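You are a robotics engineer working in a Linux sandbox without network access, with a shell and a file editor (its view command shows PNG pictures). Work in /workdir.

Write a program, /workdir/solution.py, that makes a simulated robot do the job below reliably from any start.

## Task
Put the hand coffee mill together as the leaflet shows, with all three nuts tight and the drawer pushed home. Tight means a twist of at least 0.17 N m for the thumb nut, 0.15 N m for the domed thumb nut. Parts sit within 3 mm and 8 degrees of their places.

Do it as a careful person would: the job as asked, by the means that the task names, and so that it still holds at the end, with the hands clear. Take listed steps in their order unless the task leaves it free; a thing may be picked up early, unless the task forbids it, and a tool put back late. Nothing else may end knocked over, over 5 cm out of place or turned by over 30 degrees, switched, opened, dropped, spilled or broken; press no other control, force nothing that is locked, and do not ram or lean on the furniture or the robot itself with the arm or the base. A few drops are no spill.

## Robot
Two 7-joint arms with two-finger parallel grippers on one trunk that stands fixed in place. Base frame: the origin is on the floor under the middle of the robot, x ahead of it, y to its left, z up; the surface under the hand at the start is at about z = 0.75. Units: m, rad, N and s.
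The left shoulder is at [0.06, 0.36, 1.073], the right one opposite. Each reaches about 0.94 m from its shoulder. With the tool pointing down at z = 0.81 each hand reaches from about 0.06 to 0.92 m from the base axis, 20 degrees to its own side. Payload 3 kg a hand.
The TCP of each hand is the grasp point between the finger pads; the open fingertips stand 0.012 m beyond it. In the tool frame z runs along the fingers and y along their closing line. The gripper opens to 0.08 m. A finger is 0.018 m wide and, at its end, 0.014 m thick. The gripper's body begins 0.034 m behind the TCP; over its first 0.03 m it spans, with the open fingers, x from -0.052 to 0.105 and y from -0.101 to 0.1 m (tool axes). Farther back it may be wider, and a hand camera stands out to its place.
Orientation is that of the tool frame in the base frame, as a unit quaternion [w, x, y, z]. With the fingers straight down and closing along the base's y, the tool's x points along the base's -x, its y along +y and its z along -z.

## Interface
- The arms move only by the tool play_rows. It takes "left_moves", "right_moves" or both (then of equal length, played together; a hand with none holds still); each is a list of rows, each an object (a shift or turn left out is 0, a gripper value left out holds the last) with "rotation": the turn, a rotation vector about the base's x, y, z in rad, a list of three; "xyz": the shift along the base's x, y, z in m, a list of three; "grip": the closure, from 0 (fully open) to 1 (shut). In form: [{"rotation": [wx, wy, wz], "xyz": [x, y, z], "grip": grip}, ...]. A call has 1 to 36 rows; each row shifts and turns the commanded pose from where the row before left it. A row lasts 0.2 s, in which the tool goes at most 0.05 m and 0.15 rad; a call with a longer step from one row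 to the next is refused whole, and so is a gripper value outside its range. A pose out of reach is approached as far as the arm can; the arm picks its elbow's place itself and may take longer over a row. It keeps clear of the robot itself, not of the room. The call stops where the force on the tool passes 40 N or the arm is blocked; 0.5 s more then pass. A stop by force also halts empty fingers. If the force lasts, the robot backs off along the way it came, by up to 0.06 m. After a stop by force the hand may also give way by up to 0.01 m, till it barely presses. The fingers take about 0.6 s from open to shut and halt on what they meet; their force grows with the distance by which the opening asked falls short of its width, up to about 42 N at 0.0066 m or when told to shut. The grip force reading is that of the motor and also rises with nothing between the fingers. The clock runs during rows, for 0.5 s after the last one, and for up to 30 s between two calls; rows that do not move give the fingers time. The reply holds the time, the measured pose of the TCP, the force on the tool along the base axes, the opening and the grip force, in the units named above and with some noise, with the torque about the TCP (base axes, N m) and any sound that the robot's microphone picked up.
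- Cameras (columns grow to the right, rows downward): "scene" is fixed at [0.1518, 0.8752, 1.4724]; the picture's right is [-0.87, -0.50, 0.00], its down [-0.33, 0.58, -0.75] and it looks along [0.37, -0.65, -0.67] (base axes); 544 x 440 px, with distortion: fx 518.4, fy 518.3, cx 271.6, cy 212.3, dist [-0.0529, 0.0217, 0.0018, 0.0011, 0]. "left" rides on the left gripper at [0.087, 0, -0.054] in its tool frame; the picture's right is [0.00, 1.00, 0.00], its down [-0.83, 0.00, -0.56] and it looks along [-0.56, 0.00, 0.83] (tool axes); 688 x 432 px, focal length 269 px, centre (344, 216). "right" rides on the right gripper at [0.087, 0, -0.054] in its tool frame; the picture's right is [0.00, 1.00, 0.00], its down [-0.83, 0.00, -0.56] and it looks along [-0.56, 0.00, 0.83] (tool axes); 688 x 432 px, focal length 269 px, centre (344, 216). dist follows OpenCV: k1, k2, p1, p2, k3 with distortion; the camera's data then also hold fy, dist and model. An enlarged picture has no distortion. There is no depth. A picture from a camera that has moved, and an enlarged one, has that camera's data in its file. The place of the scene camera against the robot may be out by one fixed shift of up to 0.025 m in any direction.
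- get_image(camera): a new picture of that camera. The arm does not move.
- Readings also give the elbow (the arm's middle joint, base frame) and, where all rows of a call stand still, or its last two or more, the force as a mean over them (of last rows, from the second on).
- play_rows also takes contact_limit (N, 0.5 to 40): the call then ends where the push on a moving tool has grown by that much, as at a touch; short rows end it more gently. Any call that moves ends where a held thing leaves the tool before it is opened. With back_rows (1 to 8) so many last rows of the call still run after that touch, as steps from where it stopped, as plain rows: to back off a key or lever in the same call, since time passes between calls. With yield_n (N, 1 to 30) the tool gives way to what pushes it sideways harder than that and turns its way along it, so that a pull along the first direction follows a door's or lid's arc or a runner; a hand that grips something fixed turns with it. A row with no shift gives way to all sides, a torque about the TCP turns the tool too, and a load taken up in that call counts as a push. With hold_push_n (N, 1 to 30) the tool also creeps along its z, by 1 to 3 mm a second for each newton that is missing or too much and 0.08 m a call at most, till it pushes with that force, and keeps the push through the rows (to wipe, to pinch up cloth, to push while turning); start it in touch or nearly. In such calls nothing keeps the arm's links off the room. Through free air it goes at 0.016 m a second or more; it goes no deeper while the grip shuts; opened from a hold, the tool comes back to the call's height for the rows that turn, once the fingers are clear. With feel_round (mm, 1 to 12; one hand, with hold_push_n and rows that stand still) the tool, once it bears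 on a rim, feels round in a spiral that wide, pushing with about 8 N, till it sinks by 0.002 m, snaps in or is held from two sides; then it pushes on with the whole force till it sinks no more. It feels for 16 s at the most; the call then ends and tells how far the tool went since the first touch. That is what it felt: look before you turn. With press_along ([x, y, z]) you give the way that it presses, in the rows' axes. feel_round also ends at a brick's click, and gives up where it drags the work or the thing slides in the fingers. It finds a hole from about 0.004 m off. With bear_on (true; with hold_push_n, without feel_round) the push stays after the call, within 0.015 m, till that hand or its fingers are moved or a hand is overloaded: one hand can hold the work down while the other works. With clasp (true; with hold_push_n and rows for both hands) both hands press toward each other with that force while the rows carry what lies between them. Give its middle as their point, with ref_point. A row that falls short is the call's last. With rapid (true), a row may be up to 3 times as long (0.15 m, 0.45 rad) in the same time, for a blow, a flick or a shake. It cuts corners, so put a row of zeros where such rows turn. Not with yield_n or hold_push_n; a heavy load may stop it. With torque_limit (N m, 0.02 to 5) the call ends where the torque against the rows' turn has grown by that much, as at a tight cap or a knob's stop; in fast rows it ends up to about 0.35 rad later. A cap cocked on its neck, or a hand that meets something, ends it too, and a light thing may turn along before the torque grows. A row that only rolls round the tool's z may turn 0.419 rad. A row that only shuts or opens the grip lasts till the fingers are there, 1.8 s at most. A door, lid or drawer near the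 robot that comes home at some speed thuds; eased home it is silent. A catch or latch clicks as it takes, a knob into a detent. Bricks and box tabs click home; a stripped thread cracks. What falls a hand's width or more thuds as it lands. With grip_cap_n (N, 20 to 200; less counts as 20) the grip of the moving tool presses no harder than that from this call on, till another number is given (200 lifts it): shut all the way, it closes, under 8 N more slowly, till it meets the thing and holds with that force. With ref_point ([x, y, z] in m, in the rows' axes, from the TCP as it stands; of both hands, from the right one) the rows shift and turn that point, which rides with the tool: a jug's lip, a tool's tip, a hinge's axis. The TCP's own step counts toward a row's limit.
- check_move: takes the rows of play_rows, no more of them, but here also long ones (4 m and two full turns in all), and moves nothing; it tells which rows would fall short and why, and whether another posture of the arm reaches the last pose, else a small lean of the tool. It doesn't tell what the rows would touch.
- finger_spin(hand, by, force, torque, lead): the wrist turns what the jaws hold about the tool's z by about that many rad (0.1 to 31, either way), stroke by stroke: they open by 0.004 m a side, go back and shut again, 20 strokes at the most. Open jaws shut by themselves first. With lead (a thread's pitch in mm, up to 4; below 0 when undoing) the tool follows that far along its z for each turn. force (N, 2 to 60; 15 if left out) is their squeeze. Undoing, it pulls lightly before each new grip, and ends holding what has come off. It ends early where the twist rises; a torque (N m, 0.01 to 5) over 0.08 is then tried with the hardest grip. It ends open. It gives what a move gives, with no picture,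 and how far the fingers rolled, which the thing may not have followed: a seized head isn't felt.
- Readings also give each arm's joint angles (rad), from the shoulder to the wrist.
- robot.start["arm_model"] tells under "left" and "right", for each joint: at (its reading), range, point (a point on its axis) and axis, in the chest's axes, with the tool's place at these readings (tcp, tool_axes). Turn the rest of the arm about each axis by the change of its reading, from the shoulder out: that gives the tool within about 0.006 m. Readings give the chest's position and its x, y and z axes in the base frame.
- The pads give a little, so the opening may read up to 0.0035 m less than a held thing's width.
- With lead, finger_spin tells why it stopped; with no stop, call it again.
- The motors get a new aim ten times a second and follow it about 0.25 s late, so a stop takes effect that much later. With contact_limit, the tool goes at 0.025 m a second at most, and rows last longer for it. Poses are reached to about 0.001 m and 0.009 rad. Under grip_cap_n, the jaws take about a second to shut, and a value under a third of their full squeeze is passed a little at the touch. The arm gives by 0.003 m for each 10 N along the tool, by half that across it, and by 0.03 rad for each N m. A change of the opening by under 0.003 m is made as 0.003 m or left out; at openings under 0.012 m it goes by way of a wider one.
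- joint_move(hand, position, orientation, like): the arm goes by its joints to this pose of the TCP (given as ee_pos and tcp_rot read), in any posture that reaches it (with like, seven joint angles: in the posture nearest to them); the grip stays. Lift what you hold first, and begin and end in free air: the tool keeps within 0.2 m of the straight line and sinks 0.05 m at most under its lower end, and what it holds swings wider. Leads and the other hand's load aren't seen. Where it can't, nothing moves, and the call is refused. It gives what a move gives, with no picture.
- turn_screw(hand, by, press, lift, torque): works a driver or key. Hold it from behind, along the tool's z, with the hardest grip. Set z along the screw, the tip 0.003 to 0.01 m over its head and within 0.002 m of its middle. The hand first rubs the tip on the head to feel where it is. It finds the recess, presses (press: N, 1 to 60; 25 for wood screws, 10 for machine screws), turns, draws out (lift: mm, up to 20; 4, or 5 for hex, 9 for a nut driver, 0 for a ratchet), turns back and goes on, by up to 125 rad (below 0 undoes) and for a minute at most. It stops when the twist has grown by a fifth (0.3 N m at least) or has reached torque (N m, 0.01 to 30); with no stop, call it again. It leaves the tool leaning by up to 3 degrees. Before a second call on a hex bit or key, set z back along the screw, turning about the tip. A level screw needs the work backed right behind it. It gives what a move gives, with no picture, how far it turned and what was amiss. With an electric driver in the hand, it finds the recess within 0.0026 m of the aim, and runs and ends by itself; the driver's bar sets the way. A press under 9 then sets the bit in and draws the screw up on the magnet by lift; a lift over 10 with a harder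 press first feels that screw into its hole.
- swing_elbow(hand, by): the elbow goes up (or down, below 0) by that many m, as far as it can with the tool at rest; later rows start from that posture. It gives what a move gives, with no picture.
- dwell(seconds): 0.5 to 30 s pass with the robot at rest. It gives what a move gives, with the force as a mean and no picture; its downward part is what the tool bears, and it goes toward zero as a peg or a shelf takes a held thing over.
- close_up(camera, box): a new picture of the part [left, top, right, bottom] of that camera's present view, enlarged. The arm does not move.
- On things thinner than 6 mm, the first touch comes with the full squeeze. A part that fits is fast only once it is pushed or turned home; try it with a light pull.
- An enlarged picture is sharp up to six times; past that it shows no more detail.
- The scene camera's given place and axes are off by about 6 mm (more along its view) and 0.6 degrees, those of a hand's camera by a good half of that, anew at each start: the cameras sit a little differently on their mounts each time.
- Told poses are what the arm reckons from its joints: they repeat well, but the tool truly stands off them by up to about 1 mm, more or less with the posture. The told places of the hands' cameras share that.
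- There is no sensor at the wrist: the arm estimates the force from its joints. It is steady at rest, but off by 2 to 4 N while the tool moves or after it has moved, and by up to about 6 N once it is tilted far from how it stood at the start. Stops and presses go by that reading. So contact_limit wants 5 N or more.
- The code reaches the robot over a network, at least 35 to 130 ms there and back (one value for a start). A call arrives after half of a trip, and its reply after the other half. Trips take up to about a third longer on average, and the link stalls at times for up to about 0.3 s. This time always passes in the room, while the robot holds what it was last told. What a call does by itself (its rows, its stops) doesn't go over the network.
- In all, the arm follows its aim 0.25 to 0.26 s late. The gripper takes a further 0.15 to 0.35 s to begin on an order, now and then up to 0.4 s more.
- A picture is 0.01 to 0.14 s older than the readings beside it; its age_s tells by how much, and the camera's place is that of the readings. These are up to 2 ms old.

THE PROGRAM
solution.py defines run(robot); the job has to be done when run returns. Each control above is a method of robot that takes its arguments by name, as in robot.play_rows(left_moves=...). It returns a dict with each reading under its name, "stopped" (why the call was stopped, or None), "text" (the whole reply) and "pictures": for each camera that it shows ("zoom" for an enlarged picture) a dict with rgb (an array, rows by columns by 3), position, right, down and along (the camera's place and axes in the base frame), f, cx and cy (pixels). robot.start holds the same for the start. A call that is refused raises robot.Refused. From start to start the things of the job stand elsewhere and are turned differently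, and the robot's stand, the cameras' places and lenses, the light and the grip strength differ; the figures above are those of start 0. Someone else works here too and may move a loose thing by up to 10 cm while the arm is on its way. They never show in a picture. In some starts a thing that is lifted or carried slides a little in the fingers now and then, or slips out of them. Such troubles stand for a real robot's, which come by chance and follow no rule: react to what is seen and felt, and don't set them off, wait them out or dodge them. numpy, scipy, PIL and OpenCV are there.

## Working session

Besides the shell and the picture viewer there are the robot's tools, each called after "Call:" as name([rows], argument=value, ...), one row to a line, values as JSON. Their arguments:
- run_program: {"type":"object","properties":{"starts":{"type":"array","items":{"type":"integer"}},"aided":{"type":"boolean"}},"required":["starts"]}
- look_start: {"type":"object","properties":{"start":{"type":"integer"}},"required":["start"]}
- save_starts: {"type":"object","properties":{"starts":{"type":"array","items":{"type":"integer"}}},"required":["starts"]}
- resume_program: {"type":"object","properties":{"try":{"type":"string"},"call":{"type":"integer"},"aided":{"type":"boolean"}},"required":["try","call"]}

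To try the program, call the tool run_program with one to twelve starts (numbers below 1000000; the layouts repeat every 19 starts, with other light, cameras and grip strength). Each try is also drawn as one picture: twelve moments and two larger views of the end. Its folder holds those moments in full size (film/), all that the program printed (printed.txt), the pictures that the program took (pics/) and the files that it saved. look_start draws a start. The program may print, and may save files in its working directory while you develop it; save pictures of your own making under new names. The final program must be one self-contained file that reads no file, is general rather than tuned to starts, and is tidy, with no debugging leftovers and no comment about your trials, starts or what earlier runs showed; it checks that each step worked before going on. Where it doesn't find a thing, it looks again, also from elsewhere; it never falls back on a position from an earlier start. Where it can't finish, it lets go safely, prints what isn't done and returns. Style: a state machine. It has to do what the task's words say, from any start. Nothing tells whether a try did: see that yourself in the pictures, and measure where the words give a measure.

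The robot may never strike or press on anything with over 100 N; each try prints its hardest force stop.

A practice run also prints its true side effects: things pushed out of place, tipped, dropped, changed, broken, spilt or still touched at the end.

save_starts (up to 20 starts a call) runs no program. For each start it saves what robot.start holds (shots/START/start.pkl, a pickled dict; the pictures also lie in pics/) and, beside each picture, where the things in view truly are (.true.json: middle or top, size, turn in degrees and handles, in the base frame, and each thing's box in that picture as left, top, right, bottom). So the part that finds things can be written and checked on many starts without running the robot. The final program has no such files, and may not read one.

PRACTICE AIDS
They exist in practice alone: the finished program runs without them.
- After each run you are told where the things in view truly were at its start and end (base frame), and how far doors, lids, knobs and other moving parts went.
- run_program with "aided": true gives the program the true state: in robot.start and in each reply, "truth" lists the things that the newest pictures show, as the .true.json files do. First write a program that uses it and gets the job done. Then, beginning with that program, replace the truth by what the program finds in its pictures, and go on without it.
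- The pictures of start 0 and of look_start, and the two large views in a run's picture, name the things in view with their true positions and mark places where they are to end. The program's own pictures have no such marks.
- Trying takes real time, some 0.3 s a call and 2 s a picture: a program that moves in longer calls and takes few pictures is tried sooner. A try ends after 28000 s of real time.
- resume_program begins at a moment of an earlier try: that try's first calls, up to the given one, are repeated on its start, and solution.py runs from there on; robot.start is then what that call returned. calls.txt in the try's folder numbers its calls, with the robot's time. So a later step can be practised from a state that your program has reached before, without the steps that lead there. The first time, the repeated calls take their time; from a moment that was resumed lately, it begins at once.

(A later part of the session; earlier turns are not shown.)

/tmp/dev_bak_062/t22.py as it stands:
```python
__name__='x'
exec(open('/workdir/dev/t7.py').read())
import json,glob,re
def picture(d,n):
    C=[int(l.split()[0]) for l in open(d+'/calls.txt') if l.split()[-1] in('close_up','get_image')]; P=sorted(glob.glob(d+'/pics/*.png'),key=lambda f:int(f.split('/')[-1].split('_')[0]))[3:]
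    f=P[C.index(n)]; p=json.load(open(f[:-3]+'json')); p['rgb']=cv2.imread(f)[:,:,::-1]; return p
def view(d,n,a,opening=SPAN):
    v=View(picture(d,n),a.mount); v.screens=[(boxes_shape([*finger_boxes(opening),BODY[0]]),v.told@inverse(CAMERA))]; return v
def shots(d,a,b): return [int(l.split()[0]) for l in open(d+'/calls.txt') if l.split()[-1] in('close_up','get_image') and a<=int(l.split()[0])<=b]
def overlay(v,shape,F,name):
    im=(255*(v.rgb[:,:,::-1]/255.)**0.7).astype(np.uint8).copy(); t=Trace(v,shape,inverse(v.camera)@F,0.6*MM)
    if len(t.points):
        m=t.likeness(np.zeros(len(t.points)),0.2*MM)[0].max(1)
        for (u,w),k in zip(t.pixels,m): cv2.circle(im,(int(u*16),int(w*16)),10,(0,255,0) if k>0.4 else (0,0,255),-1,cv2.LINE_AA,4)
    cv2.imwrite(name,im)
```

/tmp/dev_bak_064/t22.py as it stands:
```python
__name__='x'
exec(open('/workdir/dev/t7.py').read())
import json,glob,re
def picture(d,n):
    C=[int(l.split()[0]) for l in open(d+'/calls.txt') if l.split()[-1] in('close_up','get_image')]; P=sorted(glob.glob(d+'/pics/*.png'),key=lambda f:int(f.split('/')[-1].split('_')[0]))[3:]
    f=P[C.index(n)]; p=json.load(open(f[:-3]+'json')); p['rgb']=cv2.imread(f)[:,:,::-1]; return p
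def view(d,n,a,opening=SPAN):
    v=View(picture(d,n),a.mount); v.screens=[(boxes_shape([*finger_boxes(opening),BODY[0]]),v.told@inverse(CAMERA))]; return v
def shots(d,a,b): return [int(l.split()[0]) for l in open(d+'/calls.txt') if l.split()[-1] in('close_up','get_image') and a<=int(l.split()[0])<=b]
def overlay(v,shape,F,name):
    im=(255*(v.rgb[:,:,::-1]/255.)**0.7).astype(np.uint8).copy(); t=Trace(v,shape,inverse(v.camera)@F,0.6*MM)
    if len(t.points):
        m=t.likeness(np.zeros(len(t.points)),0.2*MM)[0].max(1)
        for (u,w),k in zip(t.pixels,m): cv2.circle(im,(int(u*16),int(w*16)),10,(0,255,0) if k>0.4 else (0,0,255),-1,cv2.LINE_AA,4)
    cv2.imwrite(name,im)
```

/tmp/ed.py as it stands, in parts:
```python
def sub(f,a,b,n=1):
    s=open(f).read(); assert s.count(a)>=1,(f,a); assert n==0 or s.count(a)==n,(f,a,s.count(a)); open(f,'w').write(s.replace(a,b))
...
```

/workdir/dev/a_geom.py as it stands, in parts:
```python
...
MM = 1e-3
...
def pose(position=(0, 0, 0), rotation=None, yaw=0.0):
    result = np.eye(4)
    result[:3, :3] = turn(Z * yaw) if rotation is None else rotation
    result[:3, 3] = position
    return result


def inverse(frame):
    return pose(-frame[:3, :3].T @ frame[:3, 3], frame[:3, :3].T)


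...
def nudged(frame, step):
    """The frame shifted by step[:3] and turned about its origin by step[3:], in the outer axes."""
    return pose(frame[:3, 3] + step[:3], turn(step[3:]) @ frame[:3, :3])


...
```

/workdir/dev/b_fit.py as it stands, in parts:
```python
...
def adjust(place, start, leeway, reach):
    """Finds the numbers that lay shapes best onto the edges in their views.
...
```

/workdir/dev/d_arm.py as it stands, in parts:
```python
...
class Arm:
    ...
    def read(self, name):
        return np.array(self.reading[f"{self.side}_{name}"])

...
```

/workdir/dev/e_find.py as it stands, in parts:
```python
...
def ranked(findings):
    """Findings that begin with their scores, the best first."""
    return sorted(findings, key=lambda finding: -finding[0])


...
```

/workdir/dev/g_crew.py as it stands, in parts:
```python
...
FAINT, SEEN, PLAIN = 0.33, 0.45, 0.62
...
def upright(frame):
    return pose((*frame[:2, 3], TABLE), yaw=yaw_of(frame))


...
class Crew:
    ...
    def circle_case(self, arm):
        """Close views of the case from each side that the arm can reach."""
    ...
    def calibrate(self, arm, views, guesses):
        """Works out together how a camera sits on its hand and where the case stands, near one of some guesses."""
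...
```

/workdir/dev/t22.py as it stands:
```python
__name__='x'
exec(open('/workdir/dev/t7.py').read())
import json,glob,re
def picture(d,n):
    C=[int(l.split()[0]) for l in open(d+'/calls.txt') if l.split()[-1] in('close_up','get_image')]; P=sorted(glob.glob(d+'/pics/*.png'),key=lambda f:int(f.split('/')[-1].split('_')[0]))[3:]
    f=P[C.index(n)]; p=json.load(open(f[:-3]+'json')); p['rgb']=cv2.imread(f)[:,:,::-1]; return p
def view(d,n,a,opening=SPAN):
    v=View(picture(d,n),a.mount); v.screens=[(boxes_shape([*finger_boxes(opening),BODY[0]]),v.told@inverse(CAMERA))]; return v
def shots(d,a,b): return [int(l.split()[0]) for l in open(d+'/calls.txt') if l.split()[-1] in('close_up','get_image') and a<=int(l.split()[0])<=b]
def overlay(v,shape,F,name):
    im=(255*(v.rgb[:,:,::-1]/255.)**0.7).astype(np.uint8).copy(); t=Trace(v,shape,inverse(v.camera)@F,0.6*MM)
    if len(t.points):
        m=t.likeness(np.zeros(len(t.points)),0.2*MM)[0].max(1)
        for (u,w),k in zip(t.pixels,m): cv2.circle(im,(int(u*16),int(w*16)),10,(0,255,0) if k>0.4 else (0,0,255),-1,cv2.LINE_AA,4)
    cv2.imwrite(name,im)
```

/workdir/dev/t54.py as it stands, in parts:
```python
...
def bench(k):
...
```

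```bash
cd /workdir; ls dev; cat /tmp/q4.py; cat dev/t63.py; cat /tmp/ed.py
```

```text
a_geom.py
b_fit.py
build.sh
c_parts.py
d_arm.py
dim2.py
dim3.py
dimfit.py
e_find.py
f_plan.py
g_crew.py
h_job.py
lay.py
lg.sh
lib0.py
mock.py
mont.py
mosaic.py
mount0.npy
off.py
rect.py
res.sh
st.py
sv.py
t1.py
t10.py
t11.py
t12.py
t13.py
t14.py
t15.py
t16.py
t17.py
t18.py
t19.py
t2.py
t20.py
t21.py
t22.py
t23.py
t24.py
t25.py
t26.py
t27.py
t28.py
t29.py
t3.py
t30.py
t31.py
t32.py
t33.py
t34.py
t35.py
t36.py
t37.py
t38.py
t39.py
t4.py
t40.py
t41.py
t42.py
t43.py
t44.py
t45.py
t46.py
t47.py
t48.py
t49.py
t5.py
t50.py
t51.py
t52.py
t53.py
t54.py
t55.py
t56.py
t57.py
t58.py
t59.py
t6.py
t60.py
t61.py
t62.py
t63.py
t7.py
t8.py
t9.py
tv.py
x1.py
x2.py
x3.py
x4.py
x5.py
z_debug.py
z_drop.py
z_res.py
z_x1.py
exec(open('/workdir/dev/t63.py').read())
def fit(things,views,guess,mount0,reach,lee):
    def place(numbers):
        frame, mount = nudged(guess, numbers[:6]), nudged(mount0, numbers[6:])
        return [(view, sh, inverse(view.told @ mount) @ frame @ rel) for view in views for sh,rel in things]
    numbers, met = adjust(place, np.zeros(12), (*lee, *MOUNT), reach)
    return met,nudged(guess, numbers[:6]), nudged(mount0, numbers[6:])
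FREE=(0.01, 0.01, 0.0005, 0.001, 0.001, 0.05); TIGHT=(0.0003,0.0003,0.0003,0.001,0.001,0.002)
ST=[pose(s) for s in (0*X,*(6*MM*np.vstack([np.eye(3),-np.eye(3)])))]
def mounts(c,b,V):
    I=np.eye(4); g=upright(b.case.frame); cs=[(b.case.shape,I)]
    th=cs+[(c.opening,I)]+[(p.shape,inverse(b.case.frame)@p.frame) for p in (b.hopper,) if p.mounted]
    old=max((fit(cs,V,g,I,r*MM,FREE) for r in (6,12,24)),key=lambda e:e[0])
    s1=max((fit(th,V,g,m,8*MM,TIGHT) for m in ST[:4]),key=lambda e:e[0])
    s2=fit(cs,V,g,s1[2],3*MM,TIGHT); s3=fit(th[:2],V,g,s1[2],3*MM,TIGHT)
    return old,s1,s2,s3
if len(sys.argv)>1:
  allc=[x for pat in ('runs/06[25]_*','runs/05[6-9]_*') for x in cases(pat)]
  for d,s,n,l in allc[int(sys.argv[1])::2]:
    L=[x for x in open(d+'/log.txt') if len(x.split())>2 and x.split()[1][1:].isdigit() and int(x.split()[1][1:])>n]
    k=next((i for i,x in enumerate(L[:14]) if x.split()[2]=='grip'),None)
    if k is None or 'match drawer' not in L[k+1]: continue
    hov=[x for x in L[:k] if 'match drawer' in x][-1]; 
    c,b,V=setup(d,s,n); M=mounts(c,b,V); out=[]
    vh=view(d,int(hov.split()[1][1:]),b.right,0.018); vg=view(d,int(L[k+1].split()[1][1:]),b.right,0.004)
    tool=vg.told@inverse(CAMERA)
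    for m in M:
        vh.camera=vh.told@m[2]; vg.camera=vg.told@m[2]
        f,_=max((locate([b.drawer.shape],[vh],b.drawer.frame,np.array(LYING)*(1,1,3,3,3,1),r*MM) for r in (4,10)),key=lambda e:e[1])
        g,mm=max((locate([b.drawer.shape],[vg],shifted(f,Z*RISE),ANYHOW,r*MM) for r in (4,10)),key=lambda e:e[1])
        p=carry(inverse(g),tool[:3,3]); w=carry(inverse(tool)@g,np.array([math.copysign(37.6*MM,p[0]),p[1],p[2]]))
        out.append((m[0],(f[2,3]-TABLE)/MM,w[1]/MM,math.degrees(wrap(heading_of(tool)-yaw_of(g),math.pi/2))))
    print(d[5:],' | '.join('%.2f %5.1f %5.1f %5.1f'%o for o in out),flush=True)
__name__='x'
exec(open('/workdir/dev/t22.py').read())
import sys
def cases(pattern):
    for d in sorted(glob.glob(pattern)):
        try: L=open(d+'/log.txt').read().split('\n')
        except OSError: continue
        for l in L:
            if 'calib right' in l:
                n=int(l.split()[1][1:]); sts=[int(f[-6:-3]) for f in glob.glob(d+'/st[0-9]*.pk') if f[-6:-3].isdigit() and int(f[-6:-3])<n and len(f.split('/')[-1])==8]
                if sts: yield d,max(sts),n,l
                break
def setup(d,s,n):
    c,b=load(d,s); a=b.right; a.mount=np.eye(4)
    V=[c.screened(view(d,k,a)) for k in shots(d,s+1,n)]
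    return c,b,V[-4:]
def sub(f,a,b,n=1):
    s=open(f).read(); assert s.count(a)>=1,(f,a); assert n==0 or s.count(a)==n,(f,a,s.count(a)); open(f,'w').write(s.replace(a,b))
A,B,C,D,E,P,G,H=['/workdir/dev/'+x+'.py' for x in 'a_geom b_fit c_parts d_arm e_find f_plan g_crew h_job'.split()]
```

```bash
cd /workdir; cat dev/g_crew.py
```

```text
# --------------------------------------------------------------------------- getting about and looking

# Where the left camera looks down on the table from: its place, and the hand's heading and lean.
STATIONS = [*(((0.5, y, 1.2), 0, 0.46) for y in (0.55, 0.27, 0)),
            *(((0.75, y, 1.2), 0.9 * y - 3.1, 0.6) for y in (0, 0.28, 0.56))]
STEPS = (0 * X, -0.07 * X, 0.07 * Y)       # from a station to the places near it that give depth to its view
PERCHES = LID + np.array([-LID, 1, 1, 1, 14, 27, 40])       # the heights at which a fallen part may lie there, mm
TABLE_TOP = np.array([[0.2, -0.3], [1.0, 0.85]])

# How far a pose may be out along and about the base's axes, by what is known of it.
LYING = (0.005, 0.005, 0.001, 0.003, 0.003, 0.08)
ANYHOW = (0.003, 0.003, 0.003, 0.04, 0.04, 0.04)
ROUGHLY = (0.006, 0.006, 0.003, 0.12, 0.12, 0.2)
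SEATED = (0.001, 0.001, 0.002, 0.03, 0.03, 0.04)
ON_AXIS = (0.0004, 0.0004, 0.003, 0.01, 0.01, 0.04)
MOUNT = (0.004, 0.004, 0.004, 0.006, 0.006, 0.006)
SAGS = (0.12, 0.27)             # the angles by which a part may well have given way in the fingers
SLIDES = (0.007, 0.014, 0.02)   # and how far it may have slid down in them
BESIDE = [5 * MM * level(angle) for angle in (0.4, 2.5, 4.6)]
DISTINCT, EVIDENT = 0.24, 15 * MM       # see distinctness and evidence
# The share of its edges by which a part is worth a closer look, counts as found, and as found beyond doubt.
FAINT, SEEN, PLAIN = 0.33, 0.45, 0.62
BETTER = 0.08                   # how much more of them a less likely pose has to show


class NoWay(Setback):
    """An arm cannot get to where it was to go."""


def upright(frame):
    return pose((*frame[:2, 3], TABLE), yaw=yaw_of(frame))


def distinctness(shape, views, frame):
    """How much better the views bear out a shape at a frame than just beside it; one view alone counts for less."""
    beside = [support(laid([shape], views, shifted(frame, step))) for step in BESIDE]
    showing = sum(view.shows(carry(frame, shape.points[::9])).mean() > 0.3 for view in views)
    return (support(laid([shape], views, frame)) - np.mean(beside)) * min(showing / 2, 1)


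def evidence(shape, views, frame):
    """The length of the edges that the views show of a shape at a frame, over what they show just beside it.
    What a mere straight line would bear out does not count."""
    here, *beside = (crosswise(laid([shape], views, shifted(frame, step))) for step in (0 * X, *BESIDE))
    return (here - np.mean(beside)) * shape.spacing


def best_turn(shape, views, frame, most):
    """The frame turned about its z, by no more than so much, if the views plainly favour that; else the frame."""
    turns = [frame @ pose(yaw=angle) for angle in np.linspace(-most, most, 145)]
    scores = [(matches(laid([shape], views, one), 0.3 * MM) - 0.3).sum() for one in turns]
    return turns[np.argmax(scores)] if max(scores) > max(*scores[69:76], 0) + 10 else frame


def swung(frame, grip, angles):
    """A part's frame, swung either way by these angles about the line between the pads that grip it."""
    tool = frame @ grip
    return [pivoted(frame, carry(tool, Z * 7 * MM), tool[:3, 1] * angle * side) for angle in angles for side in (1, -1)]


def unlike(part, findings, most):
    """The frames of so many of the first findings, but for those in which a part lies as in an earlier one."""
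    frames = []
    for _, frame in findings:
        steps = (inverse(one) @ frame for one in frames)
        if len(frames) < most and not any(np.linalg.norm(step[:3, 3]) < 8 * MM and tilt_of(step) < 0.3 and
                                          abs(wrap(yaw_of(step), 2 * math.pi / part.symmetry)) < 0.3 for step in steps):
            frames.append(frame)
    return frames


def tint_factor(part, views, frame, white):
    """How well the colour at a frame suits a part, from 0 to 1, in the view where it does so best. In the shade of
    the case a colour may look much deeper."""
    if part.tint is None:
        return 1
    tints = [tint for tint in (view.tint(part.shape, frame, white) for view in views) if tint is not None]
    misfits = (np.linalg.norm(tint - depth * np.array(part.tint)) for tint in tints for depth in (1, 1.5, 2, 2.5))
    return math.exp(-(min(misfits, default=math.inf) / 0.45) ** 4)


class Crew:
    """The two arms at the bench: how they get about, and how they find and measure the parts."""

    def __init__(self, robot):
        self.bench = Bench(Arm(robot, "left"), Arm(robot, "right"))
        self.hold = None
        self.first_views, self.first_seen = [], []      # the views of the first survey, and the parts that it found
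        self.opening, self.square, self.ears = opening_shape(), square_shape(), ears_shape()

    # ---- getting about

    def travel(self, arm, goal, opening=None):
        """Takes an arm over everything to a goal: as it is, or with the hand righted, or after a change of posture."""
        hold = self.hold if self.hold and self.hold.arm is arm else None
        other, width = self.bench.other(arm), max(arm.opening, opening or 0)
        cloud = np.vstack([self.bench.cloud(hold and hold.part), other.cloud(other.tool, other.joints, other.opening)])
        for anew, righted in product((False, True), repeat=2):
            if anew and not righted and arm.solve(arm.aloft(goal)) is not None:
                arm.follow(self.bench.path(arm, arm.course(arm.aloft(arm.tool), 0), width, cloud, hold))
                arm.change_posture(arm.aloft(goal))
            way = self.bench.route(arm, goal, righted, width, cloud, hold)
            if way is None:
                continue
            trail = [arm.tool, *way]
            try:
                arm.follow(way, opening)
            except Blocked:
                self.bench.cruise = min(max(self.bench.cruise, arm.tool[2, 3]) + 0.05, TABLE + 0.35)
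                raise
            arm.raise_elbow()
            short = apart(arm.tool, goal)
            if short < 8 * MM:
                return
            arm.retrace(trail)
            if short < 0.06:
                break
        raise NoWay(f"the {arm.side} arm finds no way")

    def park(self, arm):
        """Takes an arm aside. Where both work at the mill, the left one is the upper and has to leave first."""
        if apart(arm.tool, arm.parking) > 0.02:
            if arm is self.bench.right:
                self.park(self.bench.left)
            self.travel(arm, arm.parking)

    def call_in(self, arm):
        """Makes an arm ready for close work."""
        self.park(self.bench.other(arm))
        if not arm.calibrated:
            self.calibrate(arm, self.circle_case(arm), [self.bench.case.frame])

    # ---- pictures

    def screened(self, view):
        return view.put_behind([(part.shape, part.frame) for part in self.bench.seen()])

    def look(self, arm, part=None, margin=9 * MM):
        """A view from where the hand is, enlarged round a part if one is given."""
        if self.hold:
            self.hold.part.frame = self.hold.arm.tool @ inverse(self.hold.grip)
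        return self.screened(arm.look(part and part.corners(margin)))

    def look_from(self, arm, tools, part=None, margin=15 * MM):
        """A view from the first of these tool poses that the arm gets to; None if there is none."""
        for tool in islice(tools, 3):
            with suppress(NoWay, Refused):
                self.travel(arm, tool, SPAN)
                return self.look(arm, part, margin)
        return None

    def tour(self, steps):
        """For each station, the views from these steps beside it."""
        arm, groups = self.bench.left, []
        self.park(self.bench.right)
        for place, heading, lean in STATIONS:
            tool = stance((0, 0, 0), heading, lean)
            tool = shifted(tool, place - (tool @ CAMERA)[:3, 3])
            groups.append([self.look_from(arm, [shifted(tool, step)]) for step in steps])
        return [group for group in groups if all(group)]

    # ---- the case

    def circle_case(self, arm):
        """Close views of the case from each side that the arm can reach."""
        case, views = self.bench.case, []
        bearing = arm.bearing(case.frame[:3, 3])
        asides = sorted(wrap(yaw_of(case.frame) - bearing + k * math.pi / 2 - 0.7 * arm.handed) for k in range(4))
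        for aside in asides[::int(arm.handed)]:
            heading = bearing + aside + 0.7 * arm.handed
            tools = self.bench.viewpoints(arm, carry(case.frame, Z * 0.07), 0.11, heading, (-0.3, 0, 0.3))
            views.append(self.look_from(arm, tools, case))
        return [view for view in views if view]

    def calibrate(self, arm, views, guesses):
        """Works out together how a camera sits on its hand and where the case stands, near one of some guesses."""
        case = self.bench.case

        def fit(guess, reach):
            def place(numbers):
                frame, mount = nudged(guess, numbers[:6]), nudged(arm.mount, numbers[6:])
                return [(view, case.shape, inverse(view.told @ mount) @ frame) for view in views]

            numbers, met = adjust(place, np.zeros(12), (0.01, 0.01, 0.0005, 0.001, 0.001, 0.05, *MOUNT), reach)
            return met, nudged(guess, numbers[:6]), nudged(arm.mount, numbers[6:])

        fits = [fit(upright(guess), reach * MM) for guess in guesses for reach in (6, 12, 24) if len(views) > 1]
        met, frame, mount = max(fits, key=lambda entry: entry[0], default=(0, None, None))
        if met < SEEN:
            case.known = False
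            raise Setback("the case is not to be seen")
        arm.mount, arm.calibrated = mount, True
        self.bench.note(case, frame)
        for view in views:
            view.camera = view.told @ mount

    def orient_case(self, views):
        """Of the bare case's four sides, finds the one with the drawer's opening. A side that is seen to be shut
        counts against itself; one that is seen at a slant tells nothing, as the grain passes for edges there."""
        def openness(frame):
            eyes = (unit(carry(inverse(frame), view.camera[:3, 3]) - OPENING) for view in views)
            facing = [view for view, eye in zip(views, eyes) if eye[1] < -0.4]
            return sum((matches(laid([self.opening], [view], frame)) - SEEN).sum() for view in facing)

        case = self.bench.case
        if self.bench.spindle.mounted:
            return
        frames = [case.frame @ pose(yaw=k * math.pi / 2) for k in range(4)]
        tops = [support(laid([case.shape], views, frame)) for frame in frames[:2]]
        self.bench.note(case, max(frames[int(np.argmax(tops))::2], key=openness))

    def face_case(self, arm, heading):
        """Measures the case with the hand turned about as it will be for its work there."""
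        target = carry(self.bench.case.frame, Z * 0.07)
        if self.look_from(arm, self.bench.viewpoints(arm, target, 0.11, heading, (-0.3, 0))):
            self.sight_case(arm)

    def sight_case(self, arm):
        """Measures the case afresh from where the hand is."""
        case, shapes = self.bench.case, [self.bench.case.shape, self.opening]
        view = self.look(arm, case)
        guess = shifted(upright(case.frame), Z * np.clip(case.frame[2, 3] - TABLE, -1.5 * MM, 1.5 * MM))
        for reach in (3 * MM, 12 * MM):
            frame, met = locate(shapes, [view], guess, LYING, reach)
            if met > SEEN:
                self.bench.place_case(frame)
                return
        case.known = False
        raise Setback("the case is not where it was seen")

    def sight_square(self, arm):
        """Measures where the spindle's upper end stands and, if its square is in plain sight, how that is turned;
        tells whether it is."""
        spindle = self.bench.spindle
        guess = pose(carry(self.bench.case.frame @ spindle.entry, Z * SQUARE * MM), yaw=yaw_of(spindle.frame))
        view = self.screened(arm.look(guess[:3, 3] + 0.018 * np.vstack([np.eye(3), -np.eye(3)])))
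        view.screens = [screen for screen in view.screens if screen[0] is not spindle.shape]
        fits = [locate([self.square], [view], guess @ pose(yaw=yaw), (0.002, 0.002, 0.0003, 0, 0, 0.3), 4 * MM)
                for yaw in np.radians((0, 22, 45, 67))]
        frame, met = max(fits, key=lambda fit: fit[1])
        plain = met > PLAIN and view.shows(carry(frame, list(product(*self.square.boxes[0].T)))).mean() > 0.7
        if met > SEEN:
            spindle.frame = pose(frame[:3, 3] - Z * SQUARE * MM, yaw=yaw_of(frame if plain else guess))
        return plain

    # ---- the other parts

    def fit(self, part, views, guess, leeway, reach):
        """Locates a part. The lugs alone show how the ring burr is turned, so they are looked for all round."""
        frame, met = locate([part.shape], views, guess, leeway, reach)
        turned = best_turn(self.ears, views, frame, math.pi / 2) if part is self.bench.ring else frame
        if turned is frame:
            return frame, met
        return max((frame, met), locate([part.shape], views, turned, leeway, reach), key=lambda fit: fit[1])

    def match(self, part, view, guesses, leeway, reaches, least=SEEN):
        """Gives a part the pose that a view bears out near some guesses, the likeliest first; tells if there is one."""
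        best = least
        for reach, guess in product(reaches, guesses):
            frame, met = self.fit(part, [view], guess, np.array(leeway) * reach / reaches[0], reach)
            if met > best:
                part.frame, best = frame, met + BETTER
            if best > PLAIN + BETTER / 2:
                break
        return best > least

    def sight(self, arm, part, leeway, near=(), far=()):
        """Measures a part afresh from where the hand is; it may have come to one of some near or far frames."""
        if self.match(part, self.look(arm, part), [part.frame, *near], leeway, (4 * MM, 10 * MM)):
            return True
        return (bool(far) and self.match(part, self.look(arm), far, ROUGHLY, (8 * MM,), (SEEN + PLAIN) / 2)
                and self.match(part, self.screened(arm.look(part.corners())), [part.frame], leeway, (4 * MM,)))

    def sight_crank(self, arm):
        """Measures how the mounted crank is turned, if enough of it is in sight."""
        crank = self.bench.crank
        view = self.look(arm, crank, 25 * MM)
        frame, met = locate([crank.shape], [view], best_turn(crank.shape, [view], crank.frame, 0.5),
                            (0.0005, 0.0005, 0.001, 0.01, 0.01, 0.05), 4 * MM)
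        if met > SEEN:
            crank.frame = frame

    def gauge(self):
        """Measures how the held part sits between the fingers, and tells whether it could."""
        arm, part, grip, _ = self.hold
        frame = arm.tool @ inverse(grip)
        near = [*(shifted(frame, -Z * slide) for slide in SLIDES), *swung(frame, grip, SAGS)]
        seen = self.sight(arm, part, ANYHOW, near, swung(frame, grip, np.arange(0.5, 1.9, 0.25)))
        self.hold = self.hold._replace(grip=inverse(part.frame) @ arm.tool)
        return seen

    def fits_in(self, part):
        """A test for whether a part can lie at a frame: on the table top, and neither in nor under anything else."""
        def test(frame):
            solid = carry(frame, part.shape.cloud[::len(part.shape.cloud) // 300 + 1])
            taller = self.bench.fixed[self.bench.fixed[:, 2] > solid[:, 2].max() + 0.06]
            return ((taken.query(solid[solid[:, 2] > solid[:, 2].min() + 6 * MM])[0] < 3 * MM).mean() < 0.25
                    and (np.linalg.norm((taller - part.middle(frame))[:, :2], axis=1) > 8 * MM).all()
                    and part.middle(frame)[0] > NEAR_EDGE and solid[:, 2].min() > floor)

        floor = TABLE - (4 if self.bench.left.calibrated else 20) * MM
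        taken = cKDTree(np.vstack([np.zeros((1, 3)), *(one.cloud for one in self.bench.seen() if one is not part)]))
        return test

    def perches(self, places):
        """For each of many places, one of the heights over the table at which a fallen part may lie there."""
        on_lid = np.abs(carry(inverse(self.bench.case.frame), np.pad(places, ((0, 0), (0, 1))))[:, :2]).max(1) < 0.078
        return on_lid * np.resize(PERCHES, len(places)) * MM

    def shortlist(self, part, views, found, leeway, most):
        """The better of some poses found in views from afar, fitted and rated anew, the likeliest first."""
        def rated(score, frame):
            return score * tint_factor(part, views, frame, self.bench.left.white), frame

        free = self.fits_in(part)
        frames = unlike(part, ranked(rated(*entry) for entry in found if free(entry[1])), most)
        fits = filter(free, (locate([part.shape], views, frame, leeway, 6 * MM)[0] for frame in frames))
        return ranked(rated(distinctness(part.shape, views, frame), frame) for frame in fits)

    def spot(self, part, views, most=8, rests=None, area=TABLE_TOP):
        """Where views from afar may show a part on the table, upright or else in some ways of lying."""
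        views = [self.screened(view) for view in views]
        found = [entry for rest in rests or part.rests[:1] for entry in scan(views, rest, area)]
        return self.shortlist(part, views, found, LYING, most)

    def make_out(self, part, views, guesses, reach):
        """The pose within reach of some guesses that views bear out best, and how well; the part may lie in any way."""
        def likely(frame):
            return free(frame) and tint_factor(part, views, frame, self.bench.left.white) > 0.3

        def merit(frame):
            rise = lowest(part.shape, frame) - TABLE
            doubt = 0.25 + 0.05 * (tilt_of(frame) > 0.1) + 0.2 * (4 * MM < rise < 30 * MM) + (not likely(frame))
            return (matches(laid([part.shape], views, frame)) - doubt).sum()

        def best_of(frames):
            fits = (self.fit(part, views, frame, ROUGHLY, 8 * MM) for frame in frames)
            frame, met = max(fits, key=lambda fit: merit(fit[0]))
            return frame, met * likely(frame)

        free, sieve = self.fits_in(part), Sieve(part.shape, views, self.perches)
        frame, _ = best_of([*guesses, *unlike(part, sieve.sift(part.middle(guesses[0]), reach + 0.02, 100000), 8)])
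        foot = (*part.middle(frame)[:2], lowest(part.shape, frame))
        round_ones = (shifted(rest.frame, foot) for rest in part.rests if len(rest.yaws) == 1)
        return best_of([frame, *round_ones, *unlike(part, sieve.sift(part.middle(frame), 6 * MM, 30000), 6)])

    def stands(self, part, frame):
        """An arm that can look closely at a part at a frame, and its viewpoints on two sides of it."""
        target, radius = part.middle(frame), np.ptp(part.shape.bounds, axis=0).max() / 2
        for arm in self.bench.arms:
            headings = arm.bearing(target) + np.array([0.7, -0.9]) * -arm.handed
            sides = [list(islice(self.bench.viewpoints(arm, target, radius, one, (0, 0.3)), 3)) for one in headings]
            if all(sides):
                return arm, sides
        return None

    def examine(self, part, *guesses):
        """Looks whether a part lies near some guesses, first round about and then closely, and takes note of it
        if so; None if no arm can look there."""
        for margin, least in ((70 * MM, FAINT), (15 * MM, SEEN)):
            arm, sides = self.stands(part, guesses[0]) or (None, None)
            if arm is None:
                return None
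            self.call_in(arm)
            last, part.frame = part.frame, guesses[0]
            views = [view for view in (self.look_from(arm, tools, part, margin) for tools in sides) if view]
            frame, met = self.make_out(part, views, guesses, margin) if views else (None, 0)
            part.frame, guesses = last, [frame]
            if met < least or evidence(part.shape, views, frame) < EVIDENT:
                return False
        self.bench.note(part, frame)
        return True

    def confirm(self, part, spots):
        """Examines the likeliest spots till one holds the part; those that were in vain before count for less.
        A distinct one that no arm can look at from two sides is taken on trust."""
        def near(frame, place):
            return np.linalg.norm((part.middle(frame) - place)[:2]) < 15 * MM

        def promise(spot):
            return spot[0] * 0.6 ** sum(near(spot[1], place) for place in part.in_vain)

        spots, looks = sorted((spot for spot in spots if spot[0] > DISTINCT / 2), key=promise, reverse=True), 0
        while spots and looks < 3 and not part.known:
            place = part.middle(spots[0][1])
            there = self.examine(part, *(frame for _, frame in spots if near(frame, place)))
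            if there is None and promise(spots[0]) > DISTINCT:
                self.bench.note(part, spots[0][1])
            looks += there is not None
            spots = [spot for spot in spots if not near(spot[1], place)]
            part.in_vain = () if part.known else (*part.in_vain, place)
        return part.known

    def search(self, part, views, area):
        """Looks for a part in these views, lying in any way on the table or on the mill."""
        spots = self.spot(part, views, 14, part.rests, area)
        round_mill = Sieve(part.shape, views, self.perches).sift(self.bench.case.middle(), 0.16, 300000)
        return self.confirm(part, spots + self.shortlist(part, views, round_mill, ROUGHLY, 12))

    def search_table(self, part, attempt):
        """Looks for a part from all stations; if it has left its first place, only at what has changed since."""
        views = [view for view, in self.tour([STEPS[attempt % len(STEPS)]])]
        for view in views if part in self.first_seen else ():
            view.earlier = min(self.first_views, key=lambda one: apart(one.told, view.told))
            view.earlier.camera = view.earlier.told @ self.bench.left.mount
        return self.search(part, views, TABLE_TOP)

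    def search_near(self, part):
        """Looks for a part round the place where it was last."""
        arm, last = self.bench.left, np.array([*part.middle()[:2], TABLE])
        self.call_in(arm)
        views = self.circle_case(arm) if np.linalg.norm(last - self.bench.case.frame[:3, 3]) < 0.16 else []
        if views:
            self.sight_case(arm)
        for aside, lean in ((0.6, 0.45), (-2.4, 0.6)):
            tool = stance((0, 0, 0), arm.bearing(last) + aside, lean)
            tools = (shifted(tool, last + Z * 0.36 - back * level(arm.bearing(last)) - (tool @ CAMERA)[:3, 3])
                     for back in np.arange(0, 0.3, 0.04))
            reached = (one for one in tools if self.bench.ease(arm, [one], SPAN, self.bench.cloud()))
            views.append(self.look_from(arm, reached))
        return self.search(part, [view for view in views if view], last[:2] + [[-0.216], [0.216]])

    def search_entry(self, part):
        """Looks for a part on its way into the mill, if that is where it was last."""
        entry, way = self.bench.nearest_entry(part), self.bench.way(part)
        off = (part.frame - entry)[:3, 3] * (1, 1, 0)
        return (np.linalg.norm(np.cross(off, way)) < 0.025 and np.linalg.norm(off) < 0.07
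                and self.examine(part, *(shifted(entry, way * (off @ way + step * MM)) for step in (0, 10, -10, 20))))

    def spot_case(self, far):
        """Finds the case in views from the stations."""
        arm, case = self.bench.left, self.bench.case
        mill = [part for part in self.bench.parts if part.mounted]
        for part in (case, *mill):
            part.known = False
        groups = [far] if arm.calibrated else [far[:len(far) // 2], far[len(far) // 2:]]    # alike in their errors
        spots = ranked(spot for group in groups for spot in self.spot(case, group, 5))
        for part in mill:
            part.known = True
        if not arm.calibrated:
            self.calibrate(arm, far, [frame for _, frame in spots[:4]])
        elif spots and spots[0][0] > DISTINCT / 2:
            frame, yaw = spots[0][1], yaw_of(case.frame)
            self.bench.note(case, pose(frame[:3, 3], yaw=yaw + wrap(yaw_of(frame) - yaw, math.pi / 2)))
        self.orient_case(far)

    def measure_case(self, far):
        """Measures the case, and the left camera with it, in views from the stations and in close ones."""
        views = [*map(self.screened, far), *self.circle_case(self.bench.left)]
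        self.calibrate(self.bench.left, views, [self.bench.case.frame])
        self.orient_case(views)

    def find_bottles(self, views):
        """Their smooth sides show poorly in a relief, so they are looked for by their shape."""
        bottle = Part("bottle", bottle_shape(), 4, None, [])
        for score, frame in self.spot(bottle, views, 14):
            foot = carry(frame, bottle.shape.cloud[::9] * (1, 1, 0))
            if score > DISTINCT / 2 and all(covered(foot, one.cloud, 3 * MM).mean() < 0.1 for one in self.bench.seen()):
                self.bench.bottles.append(replace(bottle, shape=bottle_shape(), frame=frame, known=True))

    def survey(self):
        """Finds the parts, the largest first, and the relief of everything else on the table."""
        def reliefs():
            for view in (view for group in groups for view in group):
                view.camera = view.told @ bench.left.mount
            return np.vstack([relief(group) for group in groups])

        bench = self.bench
        if not self.first_views:
            bench.left.mount, bench.left.calibrated = np.eye(4), False
        groups = self.tour(STEPS)
        firsts = [group[0] for group in groups]
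        self.spot_case(firsts)
        bench.raise_skyline(reliefs())
        self.measure_case(firsts)
        points = reliefs()
        bench.bottles.clear()
        bench.raise_skyline(points)
        wanted = [part for part in (bench.drawer, bench.hopper, bench.crank, bench.ring, bench.spindle, bench.collar,
                                    *bench.nuts, bench.dome) if not part.known]
        for part in wanted:
            spots = self.spot(part, firsts)
            if spots and spots[0][0] > DISTINCT:
                bench.note(part, spots[0][1])
        self.find_bottles(firsts)
        bench.raise_skyline(points)
        for part in wanted:
            if not part.known:
                self.confirm(part, self.spot(part, firsts))
        bench.raise_skyline(points)
        if not self.first_views:
            self.first_views, self.first_seen = sum(groups, []), bench.seen()
```

```bash
cd /workdir; cat > /tmp/e1.py <<'EOF'
exec(open('/tmp/ed.py').read())
sub(G,'''MOUNT = (0.004, 0.004, 0.004, 0.006, 0.006, 0.006)
''','''STANDING = (0.01, 0.01, 0.0005, 0.001, 0.001, 0.05)
MEASURED = (0.0003, 0.0003, 0.0003, 0.001, 0.001, 0.002)
MOUNT = (0.004, 0.004, 0.004, 0.006, 0.006, 0.006)
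''')
sub(G,'''def best_turn(shape, views, frame, most):''','''def resect(views, things, guess, leeway, mount, reach):
    """Fits the case's frame and a camera's mount together to views of some shapes with poses in the case's axes.
    Gives the share of the edges that are met, the frame and the mount."""
    def place(numbers):
        frame, seat = nudged(guess, numbers[:6]), nudged(mount, numbers[6:])
        return [(view, shape, inverse(view.told @ seat) @ frame @ within) for view in views for shape, within in things]

    numbers, met = adjust(place, np.zeros(12), (*leeway, *MOUNT), reach)
    return met, nudged(guess, numbers[:6]), nudged(mount, numbers[6:])


def best_turn(shape, views, frame, most):''')
sub(G,'''        if not arm.calibrated:
            self.calibrate(arm, self.circle_case(arm), [self.bench.case.frame])
''','''        if not arm.calibrated:
            self.align(arm, self.circle_case(arm))
''')
sub(G,'''        case = self.bench.case

        def fit(guess, reach):
            def place(numbers):
                frame, mount = nudged(guess, numbers[:6]), nudged(arm.mount, numbers[6:])
                return [(view, case.shape, inverse(view.told @ mount) @ frame) for view in views]

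            numbers, met = adjust(place, np.zeros(12), (0.01, 0.01, 0.0005, 0.001, 0.001, 0.05, *MOUNT), reach)
            return met, nudged(guess, numbers[:6]), nudged(arm.mount, numbers[6:])

        fits = [fit(upright(guess), reach * MM) for guess in guesses for reach in (6, 12, 24) if len(views) > 1]
        met, frame, mount = max(fits, key=lambda entry: entry[0], default=(0, None, None))
        if met < SEEN:
''','''        bare = [(self.bench.case.shape, np.eye(4))]
        self.adopt(arm, views, [resect(views, bare, upright(guess), STANDING, arm.mount, reach * MM)
                                for guess in guesses for reach in (6, 12, 24) if len(views) > 1])

    def align(self, arm, views):
        """Works out how a camera sits on its hand, by the case as the other one has measured it. The hopper rules
        out false matches of the case's many straight edges, but its own place is too vague for the fine fit."""
        case, hopper = self.bench.case, self.bench.hopper
        things = [(case.shape, np.eye(4)), (self.opening, np.eye(4))]
        above = [(hopper.shape, inverse(case.frame) @ hopper.frame)] if hopper.mounted else []
        rough = ranked(resect(views, things + above, upright(case.frame), MEASURED, pose(step * 6 * MM), 8 * MM)[::2]
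                       for step in (0 * X, X, Y, Z, -X, -Y, -Z) if len(views) > 1)
        self.adopt(arm, views, [resect(views, things, upright(case.frame), MEASURED, mount, 3 * MM)
                                for met, mount in rough[:1] if met > (FAINT + SEEN) / 2])

    def adopt(self, arm, views, fits):
        """Takes the best of some fits of the case's frame and a camera's mount, if it is good enough."""
        case = self.bench.case
        met, frame, mount = max(fits, key=lambda entry: entry[0], default=(0, None, None))
        if met < SEEN:
''')
EOF
python3 /tmp/e1.py; grep -n "def ranked" -A4 dev/*.py | head; cat dev/z_debug.py; cat dev/build.sh; cat dev/t22.py
```

```text
dev/e_find.py:37:def ranked(findings):
dev/e_find.py-38-    """Findings that begin with their scores, the best first."""
dev/e_find.py-39-    return sorted(findings, key=lambda finding: -finding[0])
dev/e_find.py-40-
dev/e_find.py-41-


# ---- development only
import pickle, time, traceback, sys
_LOG=open('log.txt','w',buffering=1); _N=[0]; _T=[0.0]; _C=[0]; _J=[None]; _TAG=['']; _CAP=[2800]
def log(*a): print('%6.1f c%d'%(_T[0],_C[0]),*a,file=_LOG)
def fmt(T): return '[%.1f %.1f %.1f] y%.1f t%.1f'%(*(T[:3,3]/MM),math.degrees(yaw_of(T)),math.degrees(tilt_of(T)))
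def _draw(placed,tag):
    ims={}
    for view,shape,rel in placed:
        if id(view) not in ims: ims[id(view)]=(255*(view.rgb[:,:,::-1]/255.)**0.7).astype(np.uint8).copy()
        im=ims[id(view)]; t=Trace(view,shape,rel,0.6*MM)
        if len(t.points):
            m=t.likeness(np.zeros(len(t.points)),0.2*MM)[0].max(1)
            for (u,v),k in zip(t.pixels,m): cv2.circle(im,(int(u*16),int(v*16)),12,(0,255,0) if k>0.4 else (0,0,255),-1,cv2.LINE_AA,4)
    for k,im in enumerate(ims.values()): cv2.imwrite('d%03d_%s%d.jpg'%(_N[0],tag,k),im,[1,80])
    _N[0]+=1
def _name(shape):
    j=_J[0]; return next((p.name.split()[0] for p in j.bench.parts if p.shape is shape),'square')
_locate=locate
def locate(shapes,views,guess,leeway,reach):
    f,m=_locate(shapes,views,guess,leeway,reach); who=sys._getframe(1).f_code.co_name
    if who=='fit': who=sys._getframe(2).f_code.co_name
    if who not in('spot','<listcomp>','<genexpr>','sight_square','best_of') and _J[0].bench.case.frame is not None:
        b=_J[0].bench; n=_name(shapes[0]); rel=inverse(b.case.frame)@f
        if who=='match' and sys._getframe(2).f_locals['best']>m and sys._getframe(2).f_locals['guess'] is not sys._getframe(2).f_locals['guesses'][0]: return f,m
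        log('   fit d%03d'%_N[0],who,n,'met %.2f'%m,'d',((f[:3,3]-guess[:3,3])/MM).round(1),np.degrees(turn_between(guess,f)).round(1),fmt(f) if n=='case' or np.linalg.norm(rel[:2,3])>.2 else 'rel '+fmt(rel))
        _draw(laid(shapes,views,f),n)
    elif who=='sight_square': _J[0]._sq=(views,shapes); _J[0]._sqm=getattr(_J[0],'_sqm',[])[-3:]+[round(m,2)]
    return f,m
def _after(cls,name,fn):
    old=getattr(cls,name)
    def new(self,*a,**k):
        r=old(self,*a,**k); fn(self,r,*a,**k); return r
    setattr(cls,name,new)
def _sq(c,r,arm):
    f=c.bench.spindle.frame@pose(Z*SQUARE*MM); log('   square d%03d'%_N[0],[float(x) for x in _J[0]._sqm],r,fmt(inverse(c.bench.case.frame)@f)); _draw(laid(_J[0]._sq[1],_J[0]._sq[0],f),'square')
_after(Crew,'sight_square',_sq)
def _spot(c,r,part,views,*a):
    white=c.bench.left.white
    log('   spot',part.name,' | '.join('%.2f %s'%(s,fmt(f)) for s,f in r[:(5 if part.tint is None else 3)]),'tint',[np.round(t,2).tolist() for t in [v.tint(part.shape,r[0][1],white) for v in views] if t is not None][:2] if r else '')
_after(Crew,'spot',_spot)
def _mo(c,r,part,views,guesses,reach):
    guess=guesses[0]
    log('   make_out d%03d'%_N[0],part.name,'met %.2f ev %.0f'%(r[1],evidence(part.shape,views,r[0])/MM),fmt(guess),'->',fmt(r[0])); _draw(laid([part.shape],views,r[0]),'ex')
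_after(Crew,'make_out',_mo)
def _cal(c,r,arm,views,*a):
    P=laid([c.bench.case.shape],views,c.bench.case.frame)
    log('   calib',arm.side,(arm.mount[:3,3]/MM).round(2),turn_between(np.eye(4),arm.mount).round(4),'met %.2f'%support(P),fmt(c.bench.case.frame))
_after(Crew,'calibrate',_cal)
def _ori(c,r,views):
    f=c.bench.case.frame; F=[f@pose(yaw=k*math.pi/2) for k in range(4)]
    log('   orient',fmt(f),'tops',[round(float(support(laid([c.bench.case.shape],views,g))),2) for g in F[:2]],'fronts',[round((matches(laid([c.opening],views,g))-.3).sum()) for g in F])
_after(Crew,'orient_case',_ori)
_after(Arm,'feel',lambda a,r,t,*x:log('   feel short %.1f'%(r/MM),'F',a.reading[a.side+'_ft_force'],'side',((a.tool[:3,3]-t[:3,3])/MM).round(1)))
_after(Arm,'grip',lambda a,r,o:log('   grip %.1f'%(a.opening/MM),a.reading[a.side+'_finger_force']))
_travel=Crew.travel
def travel(c,arm,goal,*a):
    t0,q0=arm.tool,arm.joints
    try: _travel(c,arm,goal,*a)
    except Setback as e:
        log('   travel:',e,'from',fmt(t0),'h%.2f'%heading_of(t0),q0.round(2).tolist(),'to',fmt(goal),'h%.2f'%heading_of(goal),'now',fmt(arm.tool)); _save(_J[0],'plan'); raise
Crew.travel=travel
_after(Arm,'wriggle',lambda a,r,t,*x:log('   wriggle short %.1f'%(r/MM),'F',a.reading[a.side+'_ft_force'],'side',((a.tool[:3,3]-t[:3,3])/MM).round(1)))
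_follow=Arm.follow
def follow(a,poses,*x,**k):
    tr=a.track(poses) if len(poses)>6 else None; _follow(a,poses,*x,**k)
    if tr and (np.abs(tr[-1]-a.joints).max()>.15): log('   track',tr[-1].round(2),'real',a.joints.round(2))
Arm.follow=follow
_call=Arm.call
def _tour(c,r,steps):
    if len(steps)>1: pickle.dump(([[dict(rgb=cv2.imencode('.png',v.rgb)[1],told=v.told,f=v.f,centre=v.centre) for v in g] for g in r],_J[0]._start.get('truth')),open('tour.pk','wb'))
_after(Crew,'tour',_tour)
TIME_ALLOWED=2400
def call(self,name,**k):
    _C[0]+=1; t0=_T[0]
    if _T[0]>_CAP[0] or _C[0]>1800: raise KeyboardInterrupt('cap')
    try: r=getattr(self.robot,name)(**k)
    except self.robot.Refused as e: log('   REFUSED',name,e); raise Refused(f'{name} was refused: {e}')
    _T[0]=r.get('t',_T[0])
    if r.get('stopped') or name in('joint_move','swing_elbow','finger_spin'): log('   call',name,'%.1fs'%(_T[0]-t0),r.get('stopped'),r.get('fingers rolled',''),'q',np.round(r.get(self.side+'_joint angles',[]),2).tolist())
    if f'{self.side}_ee_pos' in r: self.reading=r
    if 'left the tool' in (r.get('stopped') or ''): raise Dropped('the part slipped out of the fingers')
    return r
Arm.call=call
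def _wrap(name):
    old=getattr(Job,name)
    def new(self):
        t0=time.process_time(); m=self.move
        log(name.upper(),self.step.name)
        _save(self,name)
        try: r=old(self)
        except Setback as e: log('  SETBACK',e); raise
        except Exception: log('  SETBACK ERROR',traceback.format_exc()); raise
        if name=='plan' and r is State.GRASP:
            m=self.move; t=m.hold.part.frame@m.hold.grip; g=m.goal@m.hold.grip
            log('  move',m.hold.arm.side,m.hold.part.name,'at',fmt(m.hold.part.frame),'h%.1f>%.1f lean %.2f>%.2f'%(heading_of(t),heading_of(g),math.atan2(t[2,0],-t[2,2]),math.atan2(g[2,0],-g[2,2])),'fit' if m.fitting else 'to '+fmt(m.goal),'cpu %.1f'%(time.process_time()-t0))
        return r
    setattr(Job,name,new)
def _save(j,name):
    if name=='plan':
        b=j.bench
        pickle.dump(dict(fixed=b.fixed.astype(np.float32),parts=[(p.frame,p.known,p.mounted,p.done,p.spoilt) for p in b.parts],arms=[(a.mount,a.calibrated,{k:v for k,v in a.reading.items() if k not in('pictures','truth')}) for a in b.arms],start=None),open('st%03d.pk'%_C[0],'wb'))
for _s in State:
    if _s is not State.END: _wrap(_s.name.lower())
def run(robot):
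    j=_J[0]=Job(robot); j._start=robot.start; pickle.dump(robot.start,open('start.pk','wb'))
    try: j.run()
    except BaseException: log(traceback.format_exc()); print(traceback.format_exc()[-600:])
    log('END cpu %.0f'%time.process_time())
#!/bin/sh
cd /workdir/dev && cat a_geom.py b_fit.py e_find.py c_parts.py d_arm.py f_plan.py g_crew.py h_job.py $1 > ../solution.py && python3 -m py_compile ../solution.py && rm -rf ../__pycache__
__name__='x'
exec(open('/workdir/dev/t7.py').read())
import json,glob,re
def picture(d,n):
    C=[int(l.split()[0]) for l in open(d+'/calls.txt') if l.split()[-1] in('close_up','get_image')]; P=sorted(glob.glob(d+'/pics/*.png'),key=lambda f:int(f.split('/')[-1].split('_')[0]))[3:]
    f=P[C.index(n)]; p=json.load(open(f[:-3]+'json')); p['rgb']=cv2.imread(f)[:,:,::-1]; return p
def view(d,n,a,opening=SPAN):
    v=View(picture(d,n),a.mount); v.screens=[(boxes_shape([*finger_boxes(opening),BODY[0]]),v.told@inverse(CAMERA))]; return v
def shots(d,a,b): return [int(l.split()[0]) for l in open(d+'/calls.txt') if l.split()[-1] in('close_up','get_image') and a<=int(l.split()[0])<=b]
def overlay(v,shape,F,name):
    im=(255*(v.rgb[:,:,::-1]/255.)**0.7).astype(np.uint8).copy(); t=Trace(v,shape,inverse(v.camera)@F,0.6*MM)
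    if len(t.points):
        m=t.likeness(np.zeros(len(t.points)),0.2*MM)[0].max(1)
        for (u,w),k in zip(t.pixels,m): cv2.circle(im,(int(u*16),int(w*16)),10,(0,255,0) if k>0.4 else (0,0,255),-1,cv2.LINE_AA,4)
    cv2.imwrite(name,im)
```

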